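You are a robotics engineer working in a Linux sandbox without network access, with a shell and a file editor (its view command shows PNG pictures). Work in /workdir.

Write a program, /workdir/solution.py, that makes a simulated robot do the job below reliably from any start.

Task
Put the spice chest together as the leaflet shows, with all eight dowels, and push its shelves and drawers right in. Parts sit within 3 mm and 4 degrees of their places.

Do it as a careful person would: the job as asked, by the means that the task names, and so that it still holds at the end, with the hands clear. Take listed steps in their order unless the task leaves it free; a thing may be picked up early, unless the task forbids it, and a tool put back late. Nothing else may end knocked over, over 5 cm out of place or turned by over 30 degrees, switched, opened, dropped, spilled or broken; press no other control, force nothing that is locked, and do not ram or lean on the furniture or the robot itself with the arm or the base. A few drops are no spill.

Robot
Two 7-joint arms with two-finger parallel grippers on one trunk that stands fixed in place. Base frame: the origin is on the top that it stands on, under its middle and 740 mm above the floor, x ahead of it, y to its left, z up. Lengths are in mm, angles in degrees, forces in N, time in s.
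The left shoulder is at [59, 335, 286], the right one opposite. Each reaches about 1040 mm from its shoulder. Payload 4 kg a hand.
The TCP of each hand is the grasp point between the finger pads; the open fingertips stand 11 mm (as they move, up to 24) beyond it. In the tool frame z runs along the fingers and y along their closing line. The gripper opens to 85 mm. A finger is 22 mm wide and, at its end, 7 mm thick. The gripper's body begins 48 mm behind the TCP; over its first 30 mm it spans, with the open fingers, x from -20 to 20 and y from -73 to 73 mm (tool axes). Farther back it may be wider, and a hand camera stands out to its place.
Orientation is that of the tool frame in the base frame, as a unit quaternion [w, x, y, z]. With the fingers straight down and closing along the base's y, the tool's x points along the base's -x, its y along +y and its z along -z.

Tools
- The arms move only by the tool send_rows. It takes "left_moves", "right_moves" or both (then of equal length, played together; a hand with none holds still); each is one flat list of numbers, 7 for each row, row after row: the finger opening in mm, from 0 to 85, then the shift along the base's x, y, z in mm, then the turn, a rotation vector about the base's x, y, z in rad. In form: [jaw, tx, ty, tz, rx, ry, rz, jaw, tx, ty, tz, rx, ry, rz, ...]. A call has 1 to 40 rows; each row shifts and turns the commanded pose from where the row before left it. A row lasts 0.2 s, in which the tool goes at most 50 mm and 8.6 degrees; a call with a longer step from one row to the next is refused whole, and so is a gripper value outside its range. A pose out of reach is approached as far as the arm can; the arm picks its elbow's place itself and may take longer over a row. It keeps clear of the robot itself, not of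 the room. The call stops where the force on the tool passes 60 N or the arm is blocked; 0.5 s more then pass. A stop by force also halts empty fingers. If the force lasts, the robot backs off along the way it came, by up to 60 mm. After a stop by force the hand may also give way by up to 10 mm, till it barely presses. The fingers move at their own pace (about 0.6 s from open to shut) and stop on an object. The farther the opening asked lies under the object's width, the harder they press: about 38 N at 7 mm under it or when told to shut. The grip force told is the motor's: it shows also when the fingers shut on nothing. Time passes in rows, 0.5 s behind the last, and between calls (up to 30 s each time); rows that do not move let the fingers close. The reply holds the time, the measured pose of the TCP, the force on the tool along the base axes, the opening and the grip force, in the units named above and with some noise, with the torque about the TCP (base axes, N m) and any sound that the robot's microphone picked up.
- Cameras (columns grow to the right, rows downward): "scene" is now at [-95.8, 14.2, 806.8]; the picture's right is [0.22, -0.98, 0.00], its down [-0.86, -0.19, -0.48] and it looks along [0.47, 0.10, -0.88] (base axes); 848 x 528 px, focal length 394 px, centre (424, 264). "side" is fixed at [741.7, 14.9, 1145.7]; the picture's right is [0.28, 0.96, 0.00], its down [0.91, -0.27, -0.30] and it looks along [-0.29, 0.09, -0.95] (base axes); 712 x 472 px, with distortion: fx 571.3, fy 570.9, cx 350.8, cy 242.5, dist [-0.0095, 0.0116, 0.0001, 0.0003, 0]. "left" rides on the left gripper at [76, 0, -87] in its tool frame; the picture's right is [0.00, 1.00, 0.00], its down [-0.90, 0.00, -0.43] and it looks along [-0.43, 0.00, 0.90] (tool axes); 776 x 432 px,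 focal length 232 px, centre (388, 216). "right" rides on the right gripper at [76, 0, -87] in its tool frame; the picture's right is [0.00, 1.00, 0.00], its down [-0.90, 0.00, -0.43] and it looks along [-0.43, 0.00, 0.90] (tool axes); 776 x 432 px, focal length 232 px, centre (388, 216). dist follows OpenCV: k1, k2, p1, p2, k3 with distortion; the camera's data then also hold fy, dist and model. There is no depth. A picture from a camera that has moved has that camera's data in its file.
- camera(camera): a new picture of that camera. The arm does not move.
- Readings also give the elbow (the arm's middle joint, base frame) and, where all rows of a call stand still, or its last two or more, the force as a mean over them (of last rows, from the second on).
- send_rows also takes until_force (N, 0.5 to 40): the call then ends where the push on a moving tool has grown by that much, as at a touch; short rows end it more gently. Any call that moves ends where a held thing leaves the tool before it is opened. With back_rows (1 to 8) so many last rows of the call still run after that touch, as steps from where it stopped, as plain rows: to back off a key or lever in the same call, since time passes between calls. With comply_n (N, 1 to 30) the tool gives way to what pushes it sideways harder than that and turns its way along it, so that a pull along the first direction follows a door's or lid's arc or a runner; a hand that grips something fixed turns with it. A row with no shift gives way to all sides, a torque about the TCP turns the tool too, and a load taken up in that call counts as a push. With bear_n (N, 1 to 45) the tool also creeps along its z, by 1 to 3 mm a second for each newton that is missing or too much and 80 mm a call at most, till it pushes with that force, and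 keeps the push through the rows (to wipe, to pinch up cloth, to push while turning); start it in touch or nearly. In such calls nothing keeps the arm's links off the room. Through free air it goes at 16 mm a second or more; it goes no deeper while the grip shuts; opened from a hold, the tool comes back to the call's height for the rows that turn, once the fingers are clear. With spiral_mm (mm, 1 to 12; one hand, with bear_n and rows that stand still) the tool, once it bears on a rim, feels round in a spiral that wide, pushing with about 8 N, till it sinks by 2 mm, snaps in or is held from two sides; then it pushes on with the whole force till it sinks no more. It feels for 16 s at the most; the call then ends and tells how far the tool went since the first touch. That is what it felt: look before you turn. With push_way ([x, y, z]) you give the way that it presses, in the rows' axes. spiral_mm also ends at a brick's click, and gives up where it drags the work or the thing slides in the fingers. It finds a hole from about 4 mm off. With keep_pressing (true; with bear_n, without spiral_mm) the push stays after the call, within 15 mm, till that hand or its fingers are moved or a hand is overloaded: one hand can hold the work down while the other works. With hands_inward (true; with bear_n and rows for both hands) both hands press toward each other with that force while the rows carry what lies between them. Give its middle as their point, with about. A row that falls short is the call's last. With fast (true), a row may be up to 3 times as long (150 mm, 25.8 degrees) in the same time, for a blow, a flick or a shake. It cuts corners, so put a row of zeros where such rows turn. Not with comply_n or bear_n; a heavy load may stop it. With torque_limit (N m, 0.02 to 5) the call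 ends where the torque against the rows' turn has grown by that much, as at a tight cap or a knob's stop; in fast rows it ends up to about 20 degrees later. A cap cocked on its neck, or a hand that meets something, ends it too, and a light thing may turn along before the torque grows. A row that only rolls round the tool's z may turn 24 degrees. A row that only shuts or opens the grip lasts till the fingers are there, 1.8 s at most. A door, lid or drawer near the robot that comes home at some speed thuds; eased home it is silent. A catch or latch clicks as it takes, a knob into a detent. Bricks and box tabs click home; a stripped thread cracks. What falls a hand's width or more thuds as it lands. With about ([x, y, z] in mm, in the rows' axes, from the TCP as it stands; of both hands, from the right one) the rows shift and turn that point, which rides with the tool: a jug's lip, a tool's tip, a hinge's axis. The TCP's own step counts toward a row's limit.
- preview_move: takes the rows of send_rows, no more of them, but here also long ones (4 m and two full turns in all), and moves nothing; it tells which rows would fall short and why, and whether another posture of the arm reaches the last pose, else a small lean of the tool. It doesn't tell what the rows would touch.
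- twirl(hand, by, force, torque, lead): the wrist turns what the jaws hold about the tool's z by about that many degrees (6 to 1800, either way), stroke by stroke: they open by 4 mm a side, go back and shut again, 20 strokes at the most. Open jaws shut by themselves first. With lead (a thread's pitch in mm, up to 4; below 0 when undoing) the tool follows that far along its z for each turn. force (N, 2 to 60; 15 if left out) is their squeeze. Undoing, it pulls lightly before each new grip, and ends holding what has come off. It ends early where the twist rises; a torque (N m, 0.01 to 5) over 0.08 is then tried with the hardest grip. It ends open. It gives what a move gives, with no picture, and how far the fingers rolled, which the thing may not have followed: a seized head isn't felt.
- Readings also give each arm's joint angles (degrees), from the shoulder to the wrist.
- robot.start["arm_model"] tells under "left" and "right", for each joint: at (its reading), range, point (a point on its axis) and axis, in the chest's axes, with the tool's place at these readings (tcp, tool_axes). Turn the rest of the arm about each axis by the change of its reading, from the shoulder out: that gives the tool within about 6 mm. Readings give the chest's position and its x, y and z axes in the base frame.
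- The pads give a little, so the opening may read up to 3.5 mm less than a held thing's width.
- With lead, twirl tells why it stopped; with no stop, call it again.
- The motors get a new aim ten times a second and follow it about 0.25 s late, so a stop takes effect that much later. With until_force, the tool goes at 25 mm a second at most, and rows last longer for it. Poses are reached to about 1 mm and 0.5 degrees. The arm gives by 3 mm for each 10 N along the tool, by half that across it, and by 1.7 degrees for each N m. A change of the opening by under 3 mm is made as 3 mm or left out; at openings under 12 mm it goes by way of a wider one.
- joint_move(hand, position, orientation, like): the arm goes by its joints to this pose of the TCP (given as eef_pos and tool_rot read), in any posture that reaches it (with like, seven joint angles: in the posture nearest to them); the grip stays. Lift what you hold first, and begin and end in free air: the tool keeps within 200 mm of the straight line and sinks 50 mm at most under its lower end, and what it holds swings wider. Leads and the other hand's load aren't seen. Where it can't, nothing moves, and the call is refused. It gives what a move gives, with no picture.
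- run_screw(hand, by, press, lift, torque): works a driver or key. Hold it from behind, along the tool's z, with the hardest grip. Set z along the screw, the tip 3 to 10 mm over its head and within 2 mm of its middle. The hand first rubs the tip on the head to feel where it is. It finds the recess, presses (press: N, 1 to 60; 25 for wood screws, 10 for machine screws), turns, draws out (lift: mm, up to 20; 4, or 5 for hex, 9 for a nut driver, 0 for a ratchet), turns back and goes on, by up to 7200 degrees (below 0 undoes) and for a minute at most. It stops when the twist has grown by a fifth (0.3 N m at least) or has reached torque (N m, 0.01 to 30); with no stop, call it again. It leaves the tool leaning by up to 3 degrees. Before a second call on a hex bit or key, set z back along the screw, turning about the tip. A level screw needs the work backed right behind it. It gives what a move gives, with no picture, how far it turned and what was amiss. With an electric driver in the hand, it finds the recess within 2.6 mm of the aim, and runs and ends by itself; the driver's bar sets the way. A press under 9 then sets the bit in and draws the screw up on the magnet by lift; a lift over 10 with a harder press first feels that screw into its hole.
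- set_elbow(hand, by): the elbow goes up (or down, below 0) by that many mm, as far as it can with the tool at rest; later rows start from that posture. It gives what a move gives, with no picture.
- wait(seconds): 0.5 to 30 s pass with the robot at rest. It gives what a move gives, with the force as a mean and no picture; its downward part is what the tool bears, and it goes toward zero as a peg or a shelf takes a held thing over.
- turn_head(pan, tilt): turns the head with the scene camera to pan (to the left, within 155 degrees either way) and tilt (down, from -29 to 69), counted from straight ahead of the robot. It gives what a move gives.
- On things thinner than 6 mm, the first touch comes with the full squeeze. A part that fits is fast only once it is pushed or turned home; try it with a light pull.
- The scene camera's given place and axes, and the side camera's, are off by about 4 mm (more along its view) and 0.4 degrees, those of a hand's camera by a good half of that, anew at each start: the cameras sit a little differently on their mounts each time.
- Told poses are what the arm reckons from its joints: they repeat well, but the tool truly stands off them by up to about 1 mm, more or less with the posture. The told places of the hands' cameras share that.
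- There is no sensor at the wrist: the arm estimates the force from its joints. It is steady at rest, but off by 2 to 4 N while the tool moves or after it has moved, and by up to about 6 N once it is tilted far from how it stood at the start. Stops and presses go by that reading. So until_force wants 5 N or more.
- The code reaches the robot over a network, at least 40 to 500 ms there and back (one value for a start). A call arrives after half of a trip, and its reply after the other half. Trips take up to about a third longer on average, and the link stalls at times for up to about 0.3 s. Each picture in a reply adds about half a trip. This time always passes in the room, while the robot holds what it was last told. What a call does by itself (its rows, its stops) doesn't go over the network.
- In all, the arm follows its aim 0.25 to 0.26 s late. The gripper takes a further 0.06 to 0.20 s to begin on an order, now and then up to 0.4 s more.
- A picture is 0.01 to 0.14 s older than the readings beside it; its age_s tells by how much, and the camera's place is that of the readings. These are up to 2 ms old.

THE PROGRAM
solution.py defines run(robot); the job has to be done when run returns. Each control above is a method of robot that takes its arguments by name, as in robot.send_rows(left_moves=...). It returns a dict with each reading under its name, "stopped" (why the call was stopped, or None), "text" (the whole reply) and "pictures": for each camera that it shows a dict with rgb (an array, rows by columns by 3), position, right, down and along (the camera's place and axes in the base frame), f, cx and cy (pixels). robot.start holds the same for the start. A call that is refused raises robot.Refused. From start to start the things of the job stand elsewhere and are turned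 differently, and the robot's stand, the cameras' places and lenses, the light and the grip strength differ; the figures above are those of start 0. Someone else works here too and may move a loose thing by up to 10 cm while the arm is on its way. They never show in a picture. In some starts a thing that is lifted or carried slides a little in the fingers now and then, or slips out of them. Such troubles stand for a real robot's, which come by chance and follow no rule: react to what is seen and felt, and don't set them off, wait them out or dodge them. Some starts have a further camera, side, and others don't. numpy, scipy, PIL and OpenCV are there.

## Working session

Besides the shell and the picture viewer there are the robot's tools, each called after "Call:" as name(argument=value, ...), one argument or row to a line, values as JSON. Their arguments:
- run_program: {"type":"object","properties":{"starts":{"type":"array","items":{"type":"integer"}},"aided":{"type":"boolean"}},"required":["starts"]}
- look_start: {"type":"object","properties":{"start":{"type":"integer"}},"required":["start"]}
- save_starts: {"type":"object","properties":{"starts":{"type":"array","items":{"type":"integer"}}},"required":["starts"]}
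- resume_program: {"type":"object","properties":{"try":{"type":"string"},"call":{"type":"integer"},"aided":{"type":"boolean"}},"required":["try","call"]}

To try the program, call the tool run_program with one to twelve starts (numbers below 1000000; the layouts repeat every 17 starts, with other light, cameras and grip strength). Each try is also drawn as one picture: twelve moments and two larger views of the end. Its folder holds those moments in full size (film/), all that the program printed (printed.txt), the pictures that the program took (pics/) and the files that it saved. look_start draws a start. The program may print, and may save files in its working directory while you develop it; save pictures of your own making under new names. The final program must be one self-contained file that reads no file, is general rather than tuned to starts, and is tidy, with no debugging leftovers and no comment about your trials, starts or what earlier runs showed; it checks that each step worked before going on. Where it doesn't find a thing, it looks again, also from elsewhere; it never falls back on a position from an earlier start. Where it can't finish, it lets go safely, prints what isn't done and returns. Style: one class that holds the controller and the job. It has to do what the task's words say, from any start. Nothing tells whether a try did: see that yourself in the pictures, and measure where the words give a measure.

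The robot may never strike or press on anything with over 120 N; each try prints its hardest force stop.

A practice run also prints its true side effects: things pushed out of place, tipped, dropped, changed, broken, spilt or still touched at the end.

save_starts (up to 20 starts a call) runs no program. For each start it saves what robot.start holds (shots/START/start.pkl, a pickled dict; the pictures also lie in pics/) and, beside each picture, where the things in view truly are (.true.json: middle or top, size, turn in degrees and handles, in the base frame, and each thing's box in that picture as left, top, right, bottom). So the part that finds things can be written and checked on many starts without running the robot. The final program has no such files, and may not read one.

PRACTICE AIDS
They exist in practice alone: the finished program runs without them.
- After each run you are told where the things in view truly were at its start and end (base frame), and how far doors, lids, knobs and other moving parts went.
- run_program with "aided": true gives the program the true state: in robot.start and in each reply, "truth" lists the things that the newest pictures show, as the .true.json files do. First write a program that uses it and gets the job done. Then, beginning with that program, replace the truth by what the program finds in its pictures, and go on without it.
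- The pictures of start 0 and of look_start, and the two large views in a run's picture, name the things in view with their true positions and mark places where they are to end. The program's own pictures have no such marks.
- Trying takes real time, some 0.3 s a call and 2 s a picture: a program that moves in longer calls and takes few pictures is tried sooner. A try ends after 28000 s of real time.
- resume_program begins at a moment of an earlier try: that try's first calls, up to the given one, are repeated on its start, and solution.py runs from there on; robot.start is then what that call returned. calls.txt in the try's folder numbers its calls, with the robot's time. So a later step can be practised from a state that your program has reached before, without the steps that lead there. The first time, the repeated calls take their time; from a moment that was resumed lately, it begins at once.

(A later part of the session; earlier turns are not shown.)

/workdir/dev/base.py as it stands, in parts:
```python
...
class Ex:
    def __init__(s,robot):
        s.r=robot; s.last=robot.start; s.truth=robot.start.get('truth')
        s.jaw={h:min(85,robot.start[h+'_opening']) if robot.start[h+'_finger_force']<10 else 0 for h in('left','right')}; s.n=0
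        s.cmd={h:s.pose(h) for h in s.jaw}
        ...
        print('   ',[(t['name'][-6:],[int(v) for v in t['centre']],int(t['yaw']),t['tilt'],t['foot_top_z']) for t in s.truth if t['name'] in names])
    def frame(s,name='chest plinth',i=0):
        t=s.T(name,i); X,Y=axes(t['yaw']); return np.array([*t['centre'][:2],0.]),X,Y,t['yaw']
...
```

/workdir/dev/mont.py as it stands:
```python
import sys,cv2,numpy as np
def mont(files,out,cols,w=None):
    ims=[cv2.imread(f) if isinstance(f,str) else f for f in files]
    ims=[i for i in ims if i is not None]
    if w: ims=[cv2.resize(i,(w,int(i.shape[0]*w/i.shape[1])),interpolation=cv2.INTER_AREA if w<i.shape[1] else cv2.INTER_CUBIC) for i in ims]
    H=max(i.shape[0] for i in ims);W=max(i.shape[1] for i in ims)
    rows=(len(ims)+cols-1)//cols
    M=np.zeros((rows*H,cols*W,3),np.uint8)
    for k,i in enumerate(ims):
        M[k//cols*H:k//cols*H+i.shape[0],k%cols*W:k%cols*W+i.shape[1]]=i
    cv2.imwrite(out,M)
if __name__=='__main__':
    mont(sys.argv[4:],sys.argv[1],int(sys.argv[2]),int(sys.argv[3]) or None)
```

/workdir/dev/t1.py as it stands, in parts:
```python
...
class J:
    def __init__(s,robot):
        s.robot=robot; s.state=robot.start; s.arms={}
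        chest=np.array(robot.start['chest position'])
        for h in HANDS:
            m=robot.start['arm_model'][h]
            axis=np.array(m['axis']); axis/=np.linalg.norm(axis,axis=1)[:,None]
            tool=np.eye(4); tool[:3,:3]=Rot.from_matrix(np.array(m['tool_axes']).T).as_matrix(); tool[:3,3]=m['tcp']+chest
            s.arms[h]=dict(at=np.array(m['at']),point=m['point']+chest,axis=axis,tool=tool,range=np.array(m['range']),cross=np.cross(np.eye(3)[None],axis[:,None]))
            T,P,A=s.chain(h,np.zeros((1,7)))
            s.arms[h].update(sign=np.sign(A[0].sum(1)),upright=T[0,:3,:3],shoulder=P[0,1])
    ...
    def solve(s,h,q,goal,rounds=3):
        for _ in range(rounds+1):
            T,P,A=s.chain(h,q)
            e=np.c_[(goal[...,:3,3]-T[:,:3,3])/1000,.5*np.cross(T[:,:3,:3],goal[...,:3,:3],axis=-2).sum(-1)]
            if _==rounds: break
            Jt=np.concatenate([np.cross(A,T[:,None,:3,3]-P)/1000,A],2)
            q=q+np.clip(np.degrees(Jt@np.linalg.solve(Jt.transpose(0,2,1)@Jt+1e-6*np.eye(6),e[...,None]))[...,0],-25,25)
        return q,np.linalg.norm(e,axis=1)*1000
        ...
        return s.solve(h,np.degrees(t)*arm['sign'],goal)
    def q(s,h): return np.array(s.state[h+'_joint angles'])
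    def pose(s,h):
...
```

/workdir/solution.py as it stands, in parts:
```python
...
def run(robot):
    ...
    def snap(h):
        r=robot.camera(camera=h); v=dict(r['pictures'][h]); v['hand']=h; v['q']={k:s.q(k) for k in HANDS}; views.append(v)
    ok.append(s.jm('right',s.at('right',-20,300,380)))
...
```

View /tmp/m.png

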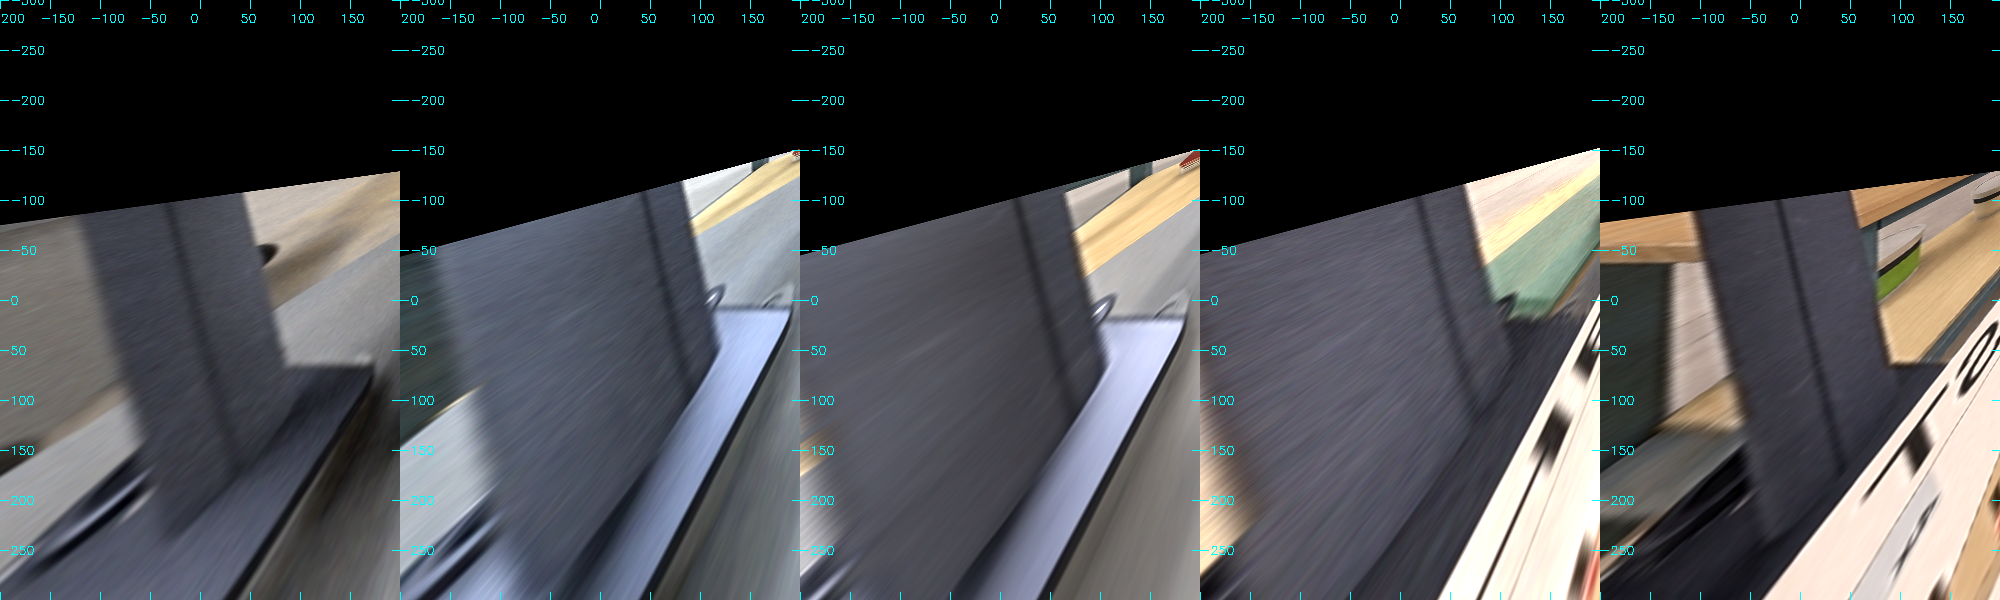

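```bash
mkdir -p /workdir/src; cd /workdir; cat > src/00_head.py <<'E'
"""Puts the spice chest together with two arms and their hand cameras.

Lengths are in mm and angles in degrees; a pose is a 4 x 4 matrix in the base frame.
A part's own frame lies under its middle, with x across the chest, y to its back and z up.
"""
import itertools

import cv2
import numpy as np
from scipy import fft
from scipy.spatial import ConvexHull
from scipy.spatial.transform import Rotation


def shift(x=0.0, y=0.0, z=0.0):
    pose = np.eye(4)
    pose[:3, 3] = x, y, z
    return pose


def turn(axis, angle):
    pose = np.eye(4)
    pose[:3, :3] = Rotation.from_euler(axis, angle, degrees=True).as_matrix()
    return pose


def nudge(step):
    """The pose of a shift and a rotation vector, given as six numbers."""
    pose = shift(*step[:3])
    pose[:3, :3] = Rotation.from_rotvec(step[3:6], degrees=True).as_matrix()
    return pose


def change(start, end):
    """The shift and the rotation vector from one pose to another, in the outer axes."""
    twist = Rotation.from_matrix(end[:3, :3] @ start[:3, :3].T).as_rotvec(degrees=True)
    return np.r_[end[:3, 3] - start[:3, 3], twist]


def changed(pose, step):
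    """The pose that such a change leads to."""
    return shift(*(pose[:3, 3] + step[:3])) @ nudge([0, 0, 0, *step[3:]]) @ shift(*-pose[:3, 3]) @ pose


def carry(pose, points):
    return np.asarray(points, float) @ pose[:3, :3].T + pose[:3, 3]


def heading(pose):
    return np.degrees(np.arctan2(pose[1, 0], pose[0, 0]))


def unit(vectors):
    return vectors / np.maximum(np.linalg.norm(vectors, axis=-1, keepdims=True), 1e-9)


def lattice(*axes):
    return np.array(list(itertools.product(*axes)), float)


def tip(jaw):
    """How far the fingertips stand beyond the TCP at this opening."""
    return np.sqrt(57.15 ** 2 - (jaw / 2 - 5.4) ** 2) - 32.8


inverse = np.linalg.inv
HANDS = ('left', 'right')
DOWN = turn('y', 180)                       # fingers down, closing along y
UPPER_ARM, FOREARM, WRIST = 420.8, 314.4, 309.5

# Each kind of thing as boxes (x0, x1, y0, y1, z0, z1).
BOXES = {
    'plinth': [(-86, 86, -65, 65, 0, 26)],
    'side': [(-8, 8, -60, 60, 0, 148)],
    'back': [(-66.5, 66.5, -3, 3, 0, 147)],
    'shelf': [(-66.5, 66.5, -54, 54, 0, 8)],
    'top': [(-86, 86, -65, 65, 0, 18), (-70, 70, 16, 28, 18, 54)],
    'drawer': [(-61, 61, -54, -42, 0, 43), (-60.5, -54.5, -42, 54, 0, 41), (54.5, 60.5, -42, 54, 0, 41),
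               (-54.5, 54.5, 48, 54, 0, 41), (-54.5, 54.5, -42, 48, 0, 5), (-6, 6, -72, -54, 15, 27)],
    'dowel': [(-4, 4, -4, 4, 0, 35)],
    'block': [(-73, 73, -40.5, 40.5, 0, 18)],
    'siderack': [(-65, 65, -67, 67, 0, 25)],
    'shelfrack': [(-71, 71, -81, 81, 0, 25)],
    'leaflet': [(-210, 210, 0, 3, 0, 300)],
    'stand': [(-210, 210, 0, 190, 0, 4)],
    'foot': [(-110, 72, -45, 45, 0, 125)],
    'pole': [(-28, 28, -20, 20, 0, 800)],
}
HOLES = {'plinth': lattice((-70, 70), (-35, 27), (26,)), 'side': lattice((0,), (-36, 26), (148,))}
DRAWERS = ('drawer red', 'drawer yellow', 'drawer green')          # from the bottom up, as in the leaflet

# What stands together at the start: each member's pose in the frame of its group.
GROUPS = {
    'plinth': {'plinth': shift()},
    'top': {'top': shift()},
    **{name: {name: shift()} for name in DRAWERS},
    'block': {'block': shift(), **{f'dowel {i}': shift(x, y, 8) for i, (x, y) in
                                   enumerate(lattice((-54, -18, 18, 54), (-22, 22)))}},
    'siderack': {'siderack': shift(), 'side left': shift(-36, 0, 8), 'side right': shift(36, 0, 8)},
    'shelfrack': {'shelfrack': shift(), 'back': shift(0, 58, 8) @ turn('x', -3),
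                  'shelf 0': shift(0, -54, 62) @ turn('x', 90), 'shelf 1': shift(0, 4, 62) @ turn('x', 90)},
    'stand': {'stand': shift(), 'leaflet': turn('x', -30)},
}
FIXED = {'foot': shift(), 'pole': shift(-10, 0, 100) @ turn('y', -12)}
E
cat > src/10_arm.py <<'E'


class Unfinished(Exception):
    """A step of the job did not work."""


class SpiceChest:
    """The controller of both arms and the job that they do."""

    def __init__(self, robot):
        self.robot = robot
        self.state = robot.start
        self.arms = {hand: self.read_arm(hand) for hand in HANDS}
        for hand, arm in self.arms.items():
            tool, points, axes = self.chain(hand, np.zeros((1, 7)))
            arm.update(sign=np.sign(axes[0].sum(1)), upright=tool[0, :3, :3], shoulder=points[0, 1])
        self.aim = {hand: self.tool(hand) for hand in HANDS}
        self.jaw = dict.fromkeys(HANDS, 85.0)
        self.mount = {hand: np.zeros(6) for hand in HANDS}
        self.where = dict(FIXED)
        self.group = {}
        self.held = dict.fromkeys(HANDS)
        self.outlines = {kind: self.outline(kind) for kind in BOXES}

    # ------------------------------------------------------------------ the arms' geometry

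    def read_arm(self, hand):
        model = self.state['arm_model'][hand]
        trunk = np.array(self.state['chest position'])
        axis = unit(np.array(model['axis'], float))
        tool = shift(*(model['tcp'] + trunk))
        tool[:3, :3] = Rotation.from_matrix(np.transpose(model['tool_axes'])).as_matrix()
        return dict(at=np.array(model['at']), point=model['point'] + trunk, axis=axis, tool=tool,
                    range=np.array(model['range']), cross=np.cross(np.eye(3)[None], axis[:, None]))

    def joints(self, hand):
        return np.array(self.state[hand + '_joint angles'], float)

    def tool(self, hand):
        w, x, y, z = self.state[hand + '_tool_rot']
        pose = shift(*self.state[hand + '_eef_pos'])
        pose[:3, :3] = Rotation.from_quat([x, y, z, w]).as_matrix()
        return pose

    def force(self, hand):
        return np.array(self.state[hand + '_wrist_force'], float)

    def chain(self, hand, postures):
        """The tool's poses, the joints' places and the joints' axes for many postures."""
        arm = self.arms[hand]
        angle = np.radians(postures - arm['at'])[:, :, None, None]
        turns = np.eye(3) + np.sin(angle) * arm['cross'] + (1 - np.cos(angle)) * (arm['cross'] @ arm['cross'])
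        poses = np.tile(np.eye(4), (len(postures), 1, 1))
        rotation, offset = poses[:, :3, :3].copy(), 0
        points, axes = np.empty((2, len(postures), 7, 3))
        for i in range(7):
            points[:, i] = rotation @ arm['point'][i] + offset
            axes[:, i] = rotation @ arm['axis'][i]
            rotation = rotation @ turns[:, i]
            offset = points[:, i] - rotation @ arm['point'][i]
        poses[:, :3, :3], poses[:, :3, 3] = rotation, offset
        return poses @ arm['tool'], points, axes

    @staticmethod
    def jacobian(poses, points, axes):
        """Per joint, the tool's motion in m and rad for one rad."""
        return np.concatenate([np.cross(axes, poses[:, None, :3, 3] - points) / 1000, axes], 2)

    def follow(self, hand, postures, goals, rounds=3):
        """The postures that the least joint motion leads to at the goals, and what they miss by."""
        for left in range(rounds, -1, -1):
            poses, points, axes = self.chain(hand, postures)
            miss = np.c_[(goals[:, :3, 3] - poses[:, :3, 3]) / 1000,
                         np.cross(poses[:, :3, :3], goals[:, :3, :3], axis=1).sum(2) / 2]
            if not left:
                return postures, 1000 * np.linalg.norm(miss, axis=1)
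            motion = self.jacobian(poses, points, axes)
            pull = np.linalg.solve(motion.transpose(0, 2, 1) @ motion + 1e-6 * np.eye(6), miss[..., None])
            postures = postures + np.clip(np.degrees(motion @ pull)[..., 0], -25, 25)

    def postures(self, hand, goals, swivel, bend):
        """Postures for the goals, with the elbow swung from upright and the wrist bent one way."""
        arm = self.arms[hand]
        wrist = goals[:, :3, 3] - WRIST * goals[:, :3, 2] - arm['shoulder']
        span = np.clip(np.linalg.norm(wrist, axis=1, keepdims=True), 150, UPPER_ARM + FOREARM - 2)
        out = unit(wrist)
        aside = unit(np.cross([0, 0, 1.0], out))
        along = (UPPER_ARM ** 2 - FOREARM ** 2 + span ** 2) / (2 * span)
        swing = np.radians(swivel)[:, None]
        elbow = out * along + np.sqrt(UPPER_ARM ** 2 - along ** 2) * (
            np.cross(out, aside) * np.cos(swing) + aside * np.sin(swing))
        lean = np.where((elbow[:, :2] * out[:, :2]).sum(1) < 0, -1, 1)
        first = np.c_[np.arctan2(lean * elbow[:, 1], lean * elbow[:, 0]), lean * np.arccos(elbow[:, 2] / UPPER_ARM)]
        upper = Rotation.from_euler('ZY', first)
        fore = unit(upper.inv().apply(out * span - elbow))
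        second = np.c_[np.arctan2(fore[:, 1], fore[:, 0]), np.arccos(fore[:, 2])]
        rest = (upper * Rotation.from_euler('ZY', second)).inv().as_matrix() @ goals[:, :3, :3] @ arm['upright'].T
        third = np.c_[np.arctan2(bend * rest[:, 1, 2], bend * rest[:, 0, 2]),
                      bend * np.arccos(np.clip(rest[:, 2, 2], -1, 1)),
                      np.arctan2(bend * rest[:, 2, 1], -bend * rest[:, 2, 0])]
        return self.follow(hand, np.degrees(np.c_[first, second, third]) * arm['sign'], goals)

    @staticmethod
    def hand_balls(jaw):
        """The gripper and the wrist as balls (x, y, z, radius) in the tool frame."""
        end, half = tip(jaw), jaw / 2
        finger = [(x, half + 3.5, end - z, 4.5) for x in (-7, 0, 7) for z in (4, 11, 18, 25, 32)]
        links = [(half + 9, end - 40, 8), (half + 18, end - 47, 9), (half / 2 + 33, end - 55, 10),
                 (48 + jaw / 6, -48 - jaw / 5, 10), (54 + jaw / 10, -63 - jaw / 4, 10), (42, -76, 11)]
        finger += [(x, y, z, r) for x in (-7, 7) for y, z, r in links]
        finger += [(x, half / 2 + 12, -48, 11) for x in (-10, 10)]
        body = [(0, -15, -66, 22), (0, 15, -66, 22), (0, 0, -110, 38), (0, 0, -135, 40)]
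        body += [(0, 0, z, 46) for z in range(-170, -311, -35)]
        body += [(52, y, -165, 26) for y in (-22, 0, 22)] + [(48, 0, -112, 22), (81, 0, -99, 27)]
        return np.array(finger + [(x, -y, z, r) for x, y, z, r in finger] + body, float)

    def balls(self, hand, postures, extra):
        """The arm's links, followed by balls that ride on the tool, for many postures."""
        poses, points, _ = self.chain(hand, postures)
        links = []
        for start, end, count, radius in ((1, 3, 9, 54), (3, 5, 8, 48)):
            share = np.linspace(0.3 if start == 1 else 0.1, 1, count)[:, None]
            centres = points[:, None, start] * (1 - share) + points[:, None, end] * share
            links.append(np.concatenate([centres, np.full((len(postures), count, 1), radius)], 2))
        riding = extra[:, :3] @ poses[:, :3, :3].transpose(0, 2, 1) + poses[:, None, :3, 3]
        radii = np.broadcast_to(extra[:, 3:], (len(postures), len(extra), 1))
        return np.concatenate(links + [np.concatenate([riding, radii], 2)], 1)

    def column(self, hand):
        """The arm's foot, up to its shoulder, as balls."""
        x, y, _ = self.arms[hand]['point'][0]
        return np.array([(x, y, z, 52) for z in range(20, 301, 40)], float)

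    def body(self, hand):
        """The whole arm as it stands now, as balls."""
        arm = self.balls(hand, self.joints(hand)[None], self.hand_balls(self.state[hand + '_opening']))[0]
        return np.r_[self.column(hand), arm]
E
cat > src/20_see.py <<'E'

    # ------------------------------------------------------------------ seeing

    @staticmethod
    def kind(name):
        return name.split()[0]

    @staticmethod
    def outline(kind):
        """Points on the edges of a kind of thing: place, direction, both faces' normals, weight, round or not."""
        samples = []

        def ring(centre, radius, count, weight, wall):
            for angle in np.linspace(0, 2 * np.pi, count, endpoint=False):
                out = np.array([np.cos(angle), np.sin(angle), 0])
                samples.append([*(centre + radius * out), -out[1], out[0], 0, 0, 0, 1,
                                *(out if wall else (0, 0, 1)), weight, wall])

        if kind == 'dowel':
            ring(np.array([0, 0, 34.4]), 3.8, 16, 1, True)
            for angle, z in lattice(np.arange(0, 360, 20), (14, 18, 22, 26, 30)):
                faces = [turn('z', angle + half)[:3, 0] for half in (-10, 10)]
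                samples.append([*carry(turn('z', angle), (4, 0, z)), 0, 0, 1, *faces[0], *faces[1], 1, True])
            return np.array(samples, float)
        boxes = np.reshape(BOXES[kind], (-1, 3, 2))[:4]
        for number, box in enumerate(boxes):
            crest = kind == 'top' and number == 1
            for axis, first, second in itertools.product(range(3), (0, 1), (0, 1)):
                i, j = (axis + 1) % 3, (axis + 2) % 3
                length = box[axis, 1] - box[axis, 0]
                count = int(np.clip(length / 5, 2, 24))
                for share in (np.arange(count) + 0.5) / count * 0.92 + 0.04:
                    point = np.empty(3)
                    point[[axis, i, j]] = box[axis, 0] + share * length, box[i, first], box[j, second]
                    if crest:
                        point[2] = 18 + (point[2] - 18) * (1 - 14 / 36 * (point[0] / 70) ** 2)
                    normals = np.eye(3)[[i, j]] * [[2 * first - 1], [2 * second - 1]]
                    probes = point + 0.8 * np.array([normals[0] - normals[1], normals[1] - normals[0]])
                    buried = ((probes[:, None] > boxes[..., 0]) & (probes[:, None] < boxes[..., 1])).all(2)
                    if not np.delete(buried, number, 1).any():
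                        samples.append([*point, *np.eye(3)[axis], *normals.ravel(), 1, False])
        for hole in HOLES.get(kind, ()):
            ring(hole - (0, 0, 0.7), 3.9, 12, 2, False)
        return np.array(samples, float)

    def solids(self, names, poses=None):
        """The boxes of these things, each as the pose of its middle and its half sizes."""
        found = []
        for name in names:
            for box in np.reshape(BOXES[self.kind(name)], (-1, 3, 2)):
                pose = (poses or self.where)[name] @ shift(*box.mean(1))
                found.append((pose, np.diff(box)[:, 0] / 2))
        return found

    def view(self, hand, picture):
        """A picture with its camera's pose and a mask of what the robot does not hide."""
        camera = shift(*picture['position'])
        camera[:3, :3] = Rotation.from_matrix(
            np.transpose([picture[key] for key in ('right', 'down', 'along')])).as_matrix()
        rgb = picture['rgb'].astype(np.float32)
        height, width = rgb.shape[:2]
        rows, columns = np.mgrid[2:height:4, 2:width:4]
        rays = unit(np.dstack([columns - picture['cx'], rows - picture['cy'], np.full(rows.shape, picture['f'])]))
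        balls = np.concatenate([self.body(each) for each in HANDS])
        centres = carry(inverse(camera), balls[:, :3])
        distance = np.linalg.norm(centres, axis=1)
        apart = distance > balls[:, 3] + 30
        limit = np.sqrt(distance[apart] ** 2 - (balls[apart, 3] + 1.5) ** 2)
        hidden = (rays @ centres[apart].T > limit).any(2)
        clear = cv2.resize((~hidden).astype(np.uint8), (width, height), interpolation=cv2.INTER_NEAREST)
        clear = cv2.erode(clear, np.ones((7, 7), np.uint8), borderType=cv2.BORDER_CONSTANT, borderValue=0)
        tones = np.log(rgb + 10) @ np.float32([[1 / 3, 1, -0.5], [1 / 3, 0, 1], [1 / 3, -1, -0.5]])
        return dict(hand=hand, camera=camera, f=picture['f'], centre=np.array([picture['cx'], picture['cy']]),
                    rgb=cv2.GaussianBlur(rgb, (0, 0), 0.5), tones=cv2.GaussianBlur(tones, (0, 0), 0.8),
                    clear=clear, tool=self.tool(hand))

    def snap(self, hand):
        return self.view(hand, self.robot.camera(camera=hand)['pictures'][hand])

    def eye(self, view, mount=None):
        return view['camera'] @ nudge(self.mount[view['hand']] if mount is None else mount)

    def project(self, view, points, mount=None):
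        seen = carry(inverse(self.eye(view, mount)), points)
        return view['centre'] + view['f'] * seen[..., :2] / np.maximum(seen[..., 2:], 1)

    @staticmethod
    def sample(image, pixels, method=cv2.INTER_LINEAR):
        at = np.clip(pixels - 0.5, -9, 4000).astype(np.float32).reshape(len(pixels), -1, 2)
        values = cv2.remap(image, at[..., 0], at[..., 1], method)
        return values.reshape(pixels.shape[:-1] + image.shape[2:])

    def in_sight(self, view, points, solids):
        """Which points lie in the picture, with neither the robot nor a box before them."""
        seen = self.sample(view['clear'], self.project(view, points), cv2.INTER_NEAREST) > 0
        eye = self.eye(view)[:3, 3]
        for pose, half in solids:
            origin = carry(inverse(pose), eye)
            rays = (points - eye) @ pose[:3, :3]
            rays = np.where(np.abs(rays) < 1e-6, 1e-6, rays)
            ends = (np.array([0.4 - half, half - 0.4])[:, None] - origin) / rays
            enter, leave = ends.min(0).max(1), ends.max(0).min(1)
            seen &= ~((enter < leave) & (enter > 0) & (enter < 1 - 2 / np.linalg.norm(rays, axis=1)))
        return seen

    def edges(self, view, samples, solids, span):
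        """Finds the picture's edge beside each visible sample, within span pixels."""
        points, eye = samples[:, :3], self.eye(view)[:3, 3]
        sight = unit(eye - points)
        facing = np.sort([(samples[:, 6:9] * sight).sum(1), (samples[:, 9:12] * sight).sum(1)], 0)
        usable = np.where(samples[:, 13] > 0, (facing[0] < 0) & (facing[1] > 0),
                          (facing[1] > 0.08) & ((facing[0] < 0) | (facing[0] > 0.08)))
        index = np.flatnonzero(usable)
        if len(index):
            index = index[self.in_sight(view, points[index], solids)]
        if not len(index):
            return None
        pixels = self.project(view, points[index])
        across = unit(self.project(view, points[index] + samples[index, 3:6] * 0.1) - pixels)[:, ::-1] * (1, -1)
        steps = np.arange(-span - 1, span + 1.01, 0.25)
        profile = self.sample(view['rgb'], pixels[:, None] + across[:, None] * steps[:, None], cv2.INTER_CUBIC)
        slope = profile[:, 6:] - profile[:, :-6]
        strength, steps = np.linalg.norm(slope, axis=2), steps[3:-3]
        peaks = (strength[:, 1:-1] >= strength[:, :-2]) & (strength[:, 1:-1] > strength[:, 2:])
        best = 1 + (np.sqrt(strength[:, 1:-1]) * peaks * np.exp(-0.7 * (steps[1:-1] / span) ** 2)).argmax(1)
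        row = np.arange(len(best))
        before, peak, after = (strength[row, best + k] for k in (-1, 0, 1))
        offset = steps[best] + 0.125 * np.clip((before - after) / np.minimum(before - 2 * peak + after, -1e-6), -1, 1)
        contrast = peak / (profile[row, best + 3].mean(1) + 40) * peaks[row, best - 1]
        return dict(index=index, pixels=pixels + across * offset[:, None], across=across,
                    sign=np.sign(slope[row, best].sum(1)), trust=np.clip((contrast - 0.05) / 0.15, 0, 1))

    def fit(self, members, pose, views, leeway=(9, 9, 0, 0, 0, 5), spans=(6, 3, 2), mount=None):
        """Lays things that move as one onto the pictures' edges.

        members gives their poses in a common frame and pose the guess for that frame, which may be off by
        leeway along and about its own axes. With mount, the camera's seat is fitted too, within that leeway.
        Returns the pose, the share of its edges that the pictures bear out, and how many were in sight.
        """
        parts = []
        for name, place in members.items():
            part = self.outlines[self.kind(name)].copy()
            part[:, :3] = carry(place, part[:, :3])
            part[:, 3:12] = (part[:, 3:12].reshape(-1, 3) @ place[:3, :3].T).reshape(-1, 9)
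            parts.append(part)
        local = np.concatenate(parts)
        others = self.solids([name for name in self.where if name not in members])
        hand = views[0]['hand']
        seat = self.mount[hand].copy()
        prior = np.r_[leeway, np.zeros(6) if mount is None else mount, 0.3]
        free, values = np.flatnonzero(prior), np.zeros(13)

        def misses(values):
            points = carry(pose @ nudge(values), local[:, :3])
            seats = None if mount is None else seat + values[6:12]
            return np.concatenate([
                ((self.project(view, points[seen['index']], seats) - seen['pixels']) * seen['across']).sum(1)
                - values[12] * seen['sign'] for view, seen in found])

        for span in spans:
            now = pose @ nudge(values)
            samples = local.copy()
            samples[:, :3] = carry(now, local[:, :3])
            samples[:, 3:12] = (local[:, 3:12].reshape(-1, 3) @ now[:3, :3].T).reshape(-1, 9)
            own = [name for name in members if self.kind(name) != 'dowel']
            solids = others + self.solids(own, {name: now @ members[name] for name in members})
            found = [(view, seen) for view in views if (seen := self.edges(view, samples, solids, span))]
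            if not found:
                return pose, 0.0, 0
            weight = np.concatenate([local[seen['index'], 12] for _, seen in found])
            trust = np.concatenate([seen['trust'] for _, seen in found])
            miss = misses(values)
            slopes = np.transpose([(misses(values + 0.02 * np.eye(13)[k]) - miss) / 0.02 for k in free])
            step = np.zeros(len(free))
            for scale in np.geomspace(span / 2, span / 6, 5):
                heed = weight * trust / (1 + ((miss + slopes @ step) / scale) ** 2) ** 2 / (span / 3) ** 2
                normal = slopes.T @ (slopes * heed[:, None]) + np.diag(prior[free] ** -2.0)
                step = -np.linalg.solve(normal, slopes.T @ (heed * miss) + values[free] / prior[free] ** 2)
            values[free] += step
            if mount is not None:
                self.mount[hand] = seat + values[6:12]
        agree = np.minimum(2 * trust, 1) * (np.abs(miss + slopes @ step) < 0.9)
        return pose @ nudge(values), float(agree @ weight / weight.sum()), len(weight)
E
cat > dev/off.py <<'E'
import sys,glob,pickle,types,numpy as np,cv2,time,json
np.set_printoptions(precision=2,suppress=True,linewidth=220)
sys.path.insert(0,'/workdir/dev')
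from mont import mont
SRC=''.join(open(f).read() for f in sorted(glob.glob('/workdir/src/*.py')))
open('/tmp/core.py','w').write(SRC); sys.path.insert(0,'/tmp')
import core
from core import *
def job(start): return SpiceChest(types.SimpleNamespace(start=start))
def mkview(s,h,pic,q,jaw=None):
    s.state=dict(s.state)
    for k in HANDS: s.state[k+'_joint angles']=q[k]
    if jaw is not None: s.state[h+'_opening']=jaw
    return s.view(h,pic)
def survey(f):
    d=pickle.load(open(f,'rb')); s=job(d['start'])
    return s,[mkview(s,v['hand'],v,v['q']) for v in d['views']],d['start'].get('truth')
def overlay(s,v,poses,zoom=2,mask=True,crop=None):
    im=cv2.resize(np.clip(v['rgb'],0,255).astype(np.uint8)[:,:,::-1],None,fx=zoom,fy=zoom,interpolation=cv2.INTER_CUBIC)
    if mask:
        cs,_=cv2.findContours(cv2.resize(v['clear'],None,fx=zoom,fy=zoom,interpolation=0),cv2.RETR_LIST,cv2.CHAIN_APPROX_SIMPLE); cv2.drawContours(im,cs,-1,(255,0,255),1)
    al={**s.where,**poses}; sol=s.solids([n for n in al if s.kind(n)!='dowel'],al); P=[]
    for n,T in poses.items():
        o=s.outlines[s.kind(n)].copy(); o[:,:3]=carry(T,o[:,:3]); o[:,3:12]=(o[:,3:12].reshape(-1,3)@T[:3,:3].T).reshape(-1,9)
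        e=s.edges(v,o,sol,2)
        if e:
            for p in s.project(v,o[e['index'],:3]): cv2.circle(im,(int((p[0]*zoom-.5)*8),int((p[1]*zoom-.5)*8)),8,(255,255,0),-1,cv2.LINE_AA,3); P.append(p*zoom)
    if crop and P:
        a=np.maximum(np.min(P,0)-crop,0).astype(int); b=(np.max(P,0)+crop).astype(int); im=im[a[1]:b[1],a[0]:b[0]]
    return im
def xy(T): return np.r_[T[:3,3],heading(T)]
def truth_groups(tr):
    g=lambda n:[t for t in tr if t['name']==n]; F=lambda p,yaw:shift(p[0],p[1],0)@turn('z',yaw); o={}
    t=g('chest plinth')[0]; o['plinth']=F(t['centre'],t['yaw'])
    if g('chest top'): t=g('chest top')[0]; o['top']=F(t['centre'],t['yaw'])
    if g('spice drawer'): t=g('spice drawer')[0]; o['drawer red']=F(t['centre'],t['yaw']+90+90)@shift(0,9,0)
    t=g('fluted dowel'); o['block']=F(np.mean([u['centre'] for u in t],0),t[0]['yaw'])
    t=g('chest side'); o['siderack']=F(np.mean([u['centre'] for u in t],0),t[0]['yaw'])
    t=g('chest shelf'); o['shelfrack']=F(np.mean([u['centre'] for u in t],0),t[0]['yaw'])@shift(0,29,0)
    return o
def members(G):
    return {n:T@p for g,T in G.items() for n,p in GROUPS[g].items()}
E
cat > /tmp/a.py <<'E'
import sys; sys.path.insert(0,'/workdir/dev')
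from off import *
s,V,tr=survey('runs/010_start17/survey.pkl')
G=truth_groups(tr); G['drawer red']=shift(707,328,0)@turn('z',95)@shift(0,9,0)
for g in G:
    t=time.time(); T,q,n=s.fit(GROUPS[g],G[g],V); print(g,xy(G[g]),xy(T),q,n,time.time()-t); G[g]=T
P=members(G); P.update(FIXED)
mont([overlay(s,V[i],P) for i in (0,8,3,7)],'/tmp/m.png',2,1000)
E
python3 /tmp/a.py
```

```text
plinth [436.  34.   0. 133.] [437.1   34.66   0.   133.29] 0.7140117463453614 1246 0.03499269485473633
top [ 625.  491.    0. -135.] [ 628.34  488.87    0.   -135.69] 0.6249516610160609 749 0.02702951431274414
drawer red [698.03 327.22   0.    95.  ] [700.48 324.57   0.    94.82] 0.6418020466237806 1049 0.04190564155578613
block [281.12 -59.5    0.    55.  ] [281.72 -59.16   0.    54.35] 0.7229861917897803 1571 0.04091072082519531
siderack [146.5 141.5   0.   21. ] [147.29 142.34   0.    20.84] 0.6473593307994113 1689 0.04647064208984375
shelfrack [ 104.97 -130.11    0.     41.  ] [ 105.57 -129.24    0.     40.15] 0.6784895335707964 1628 0.04931926727294922
```

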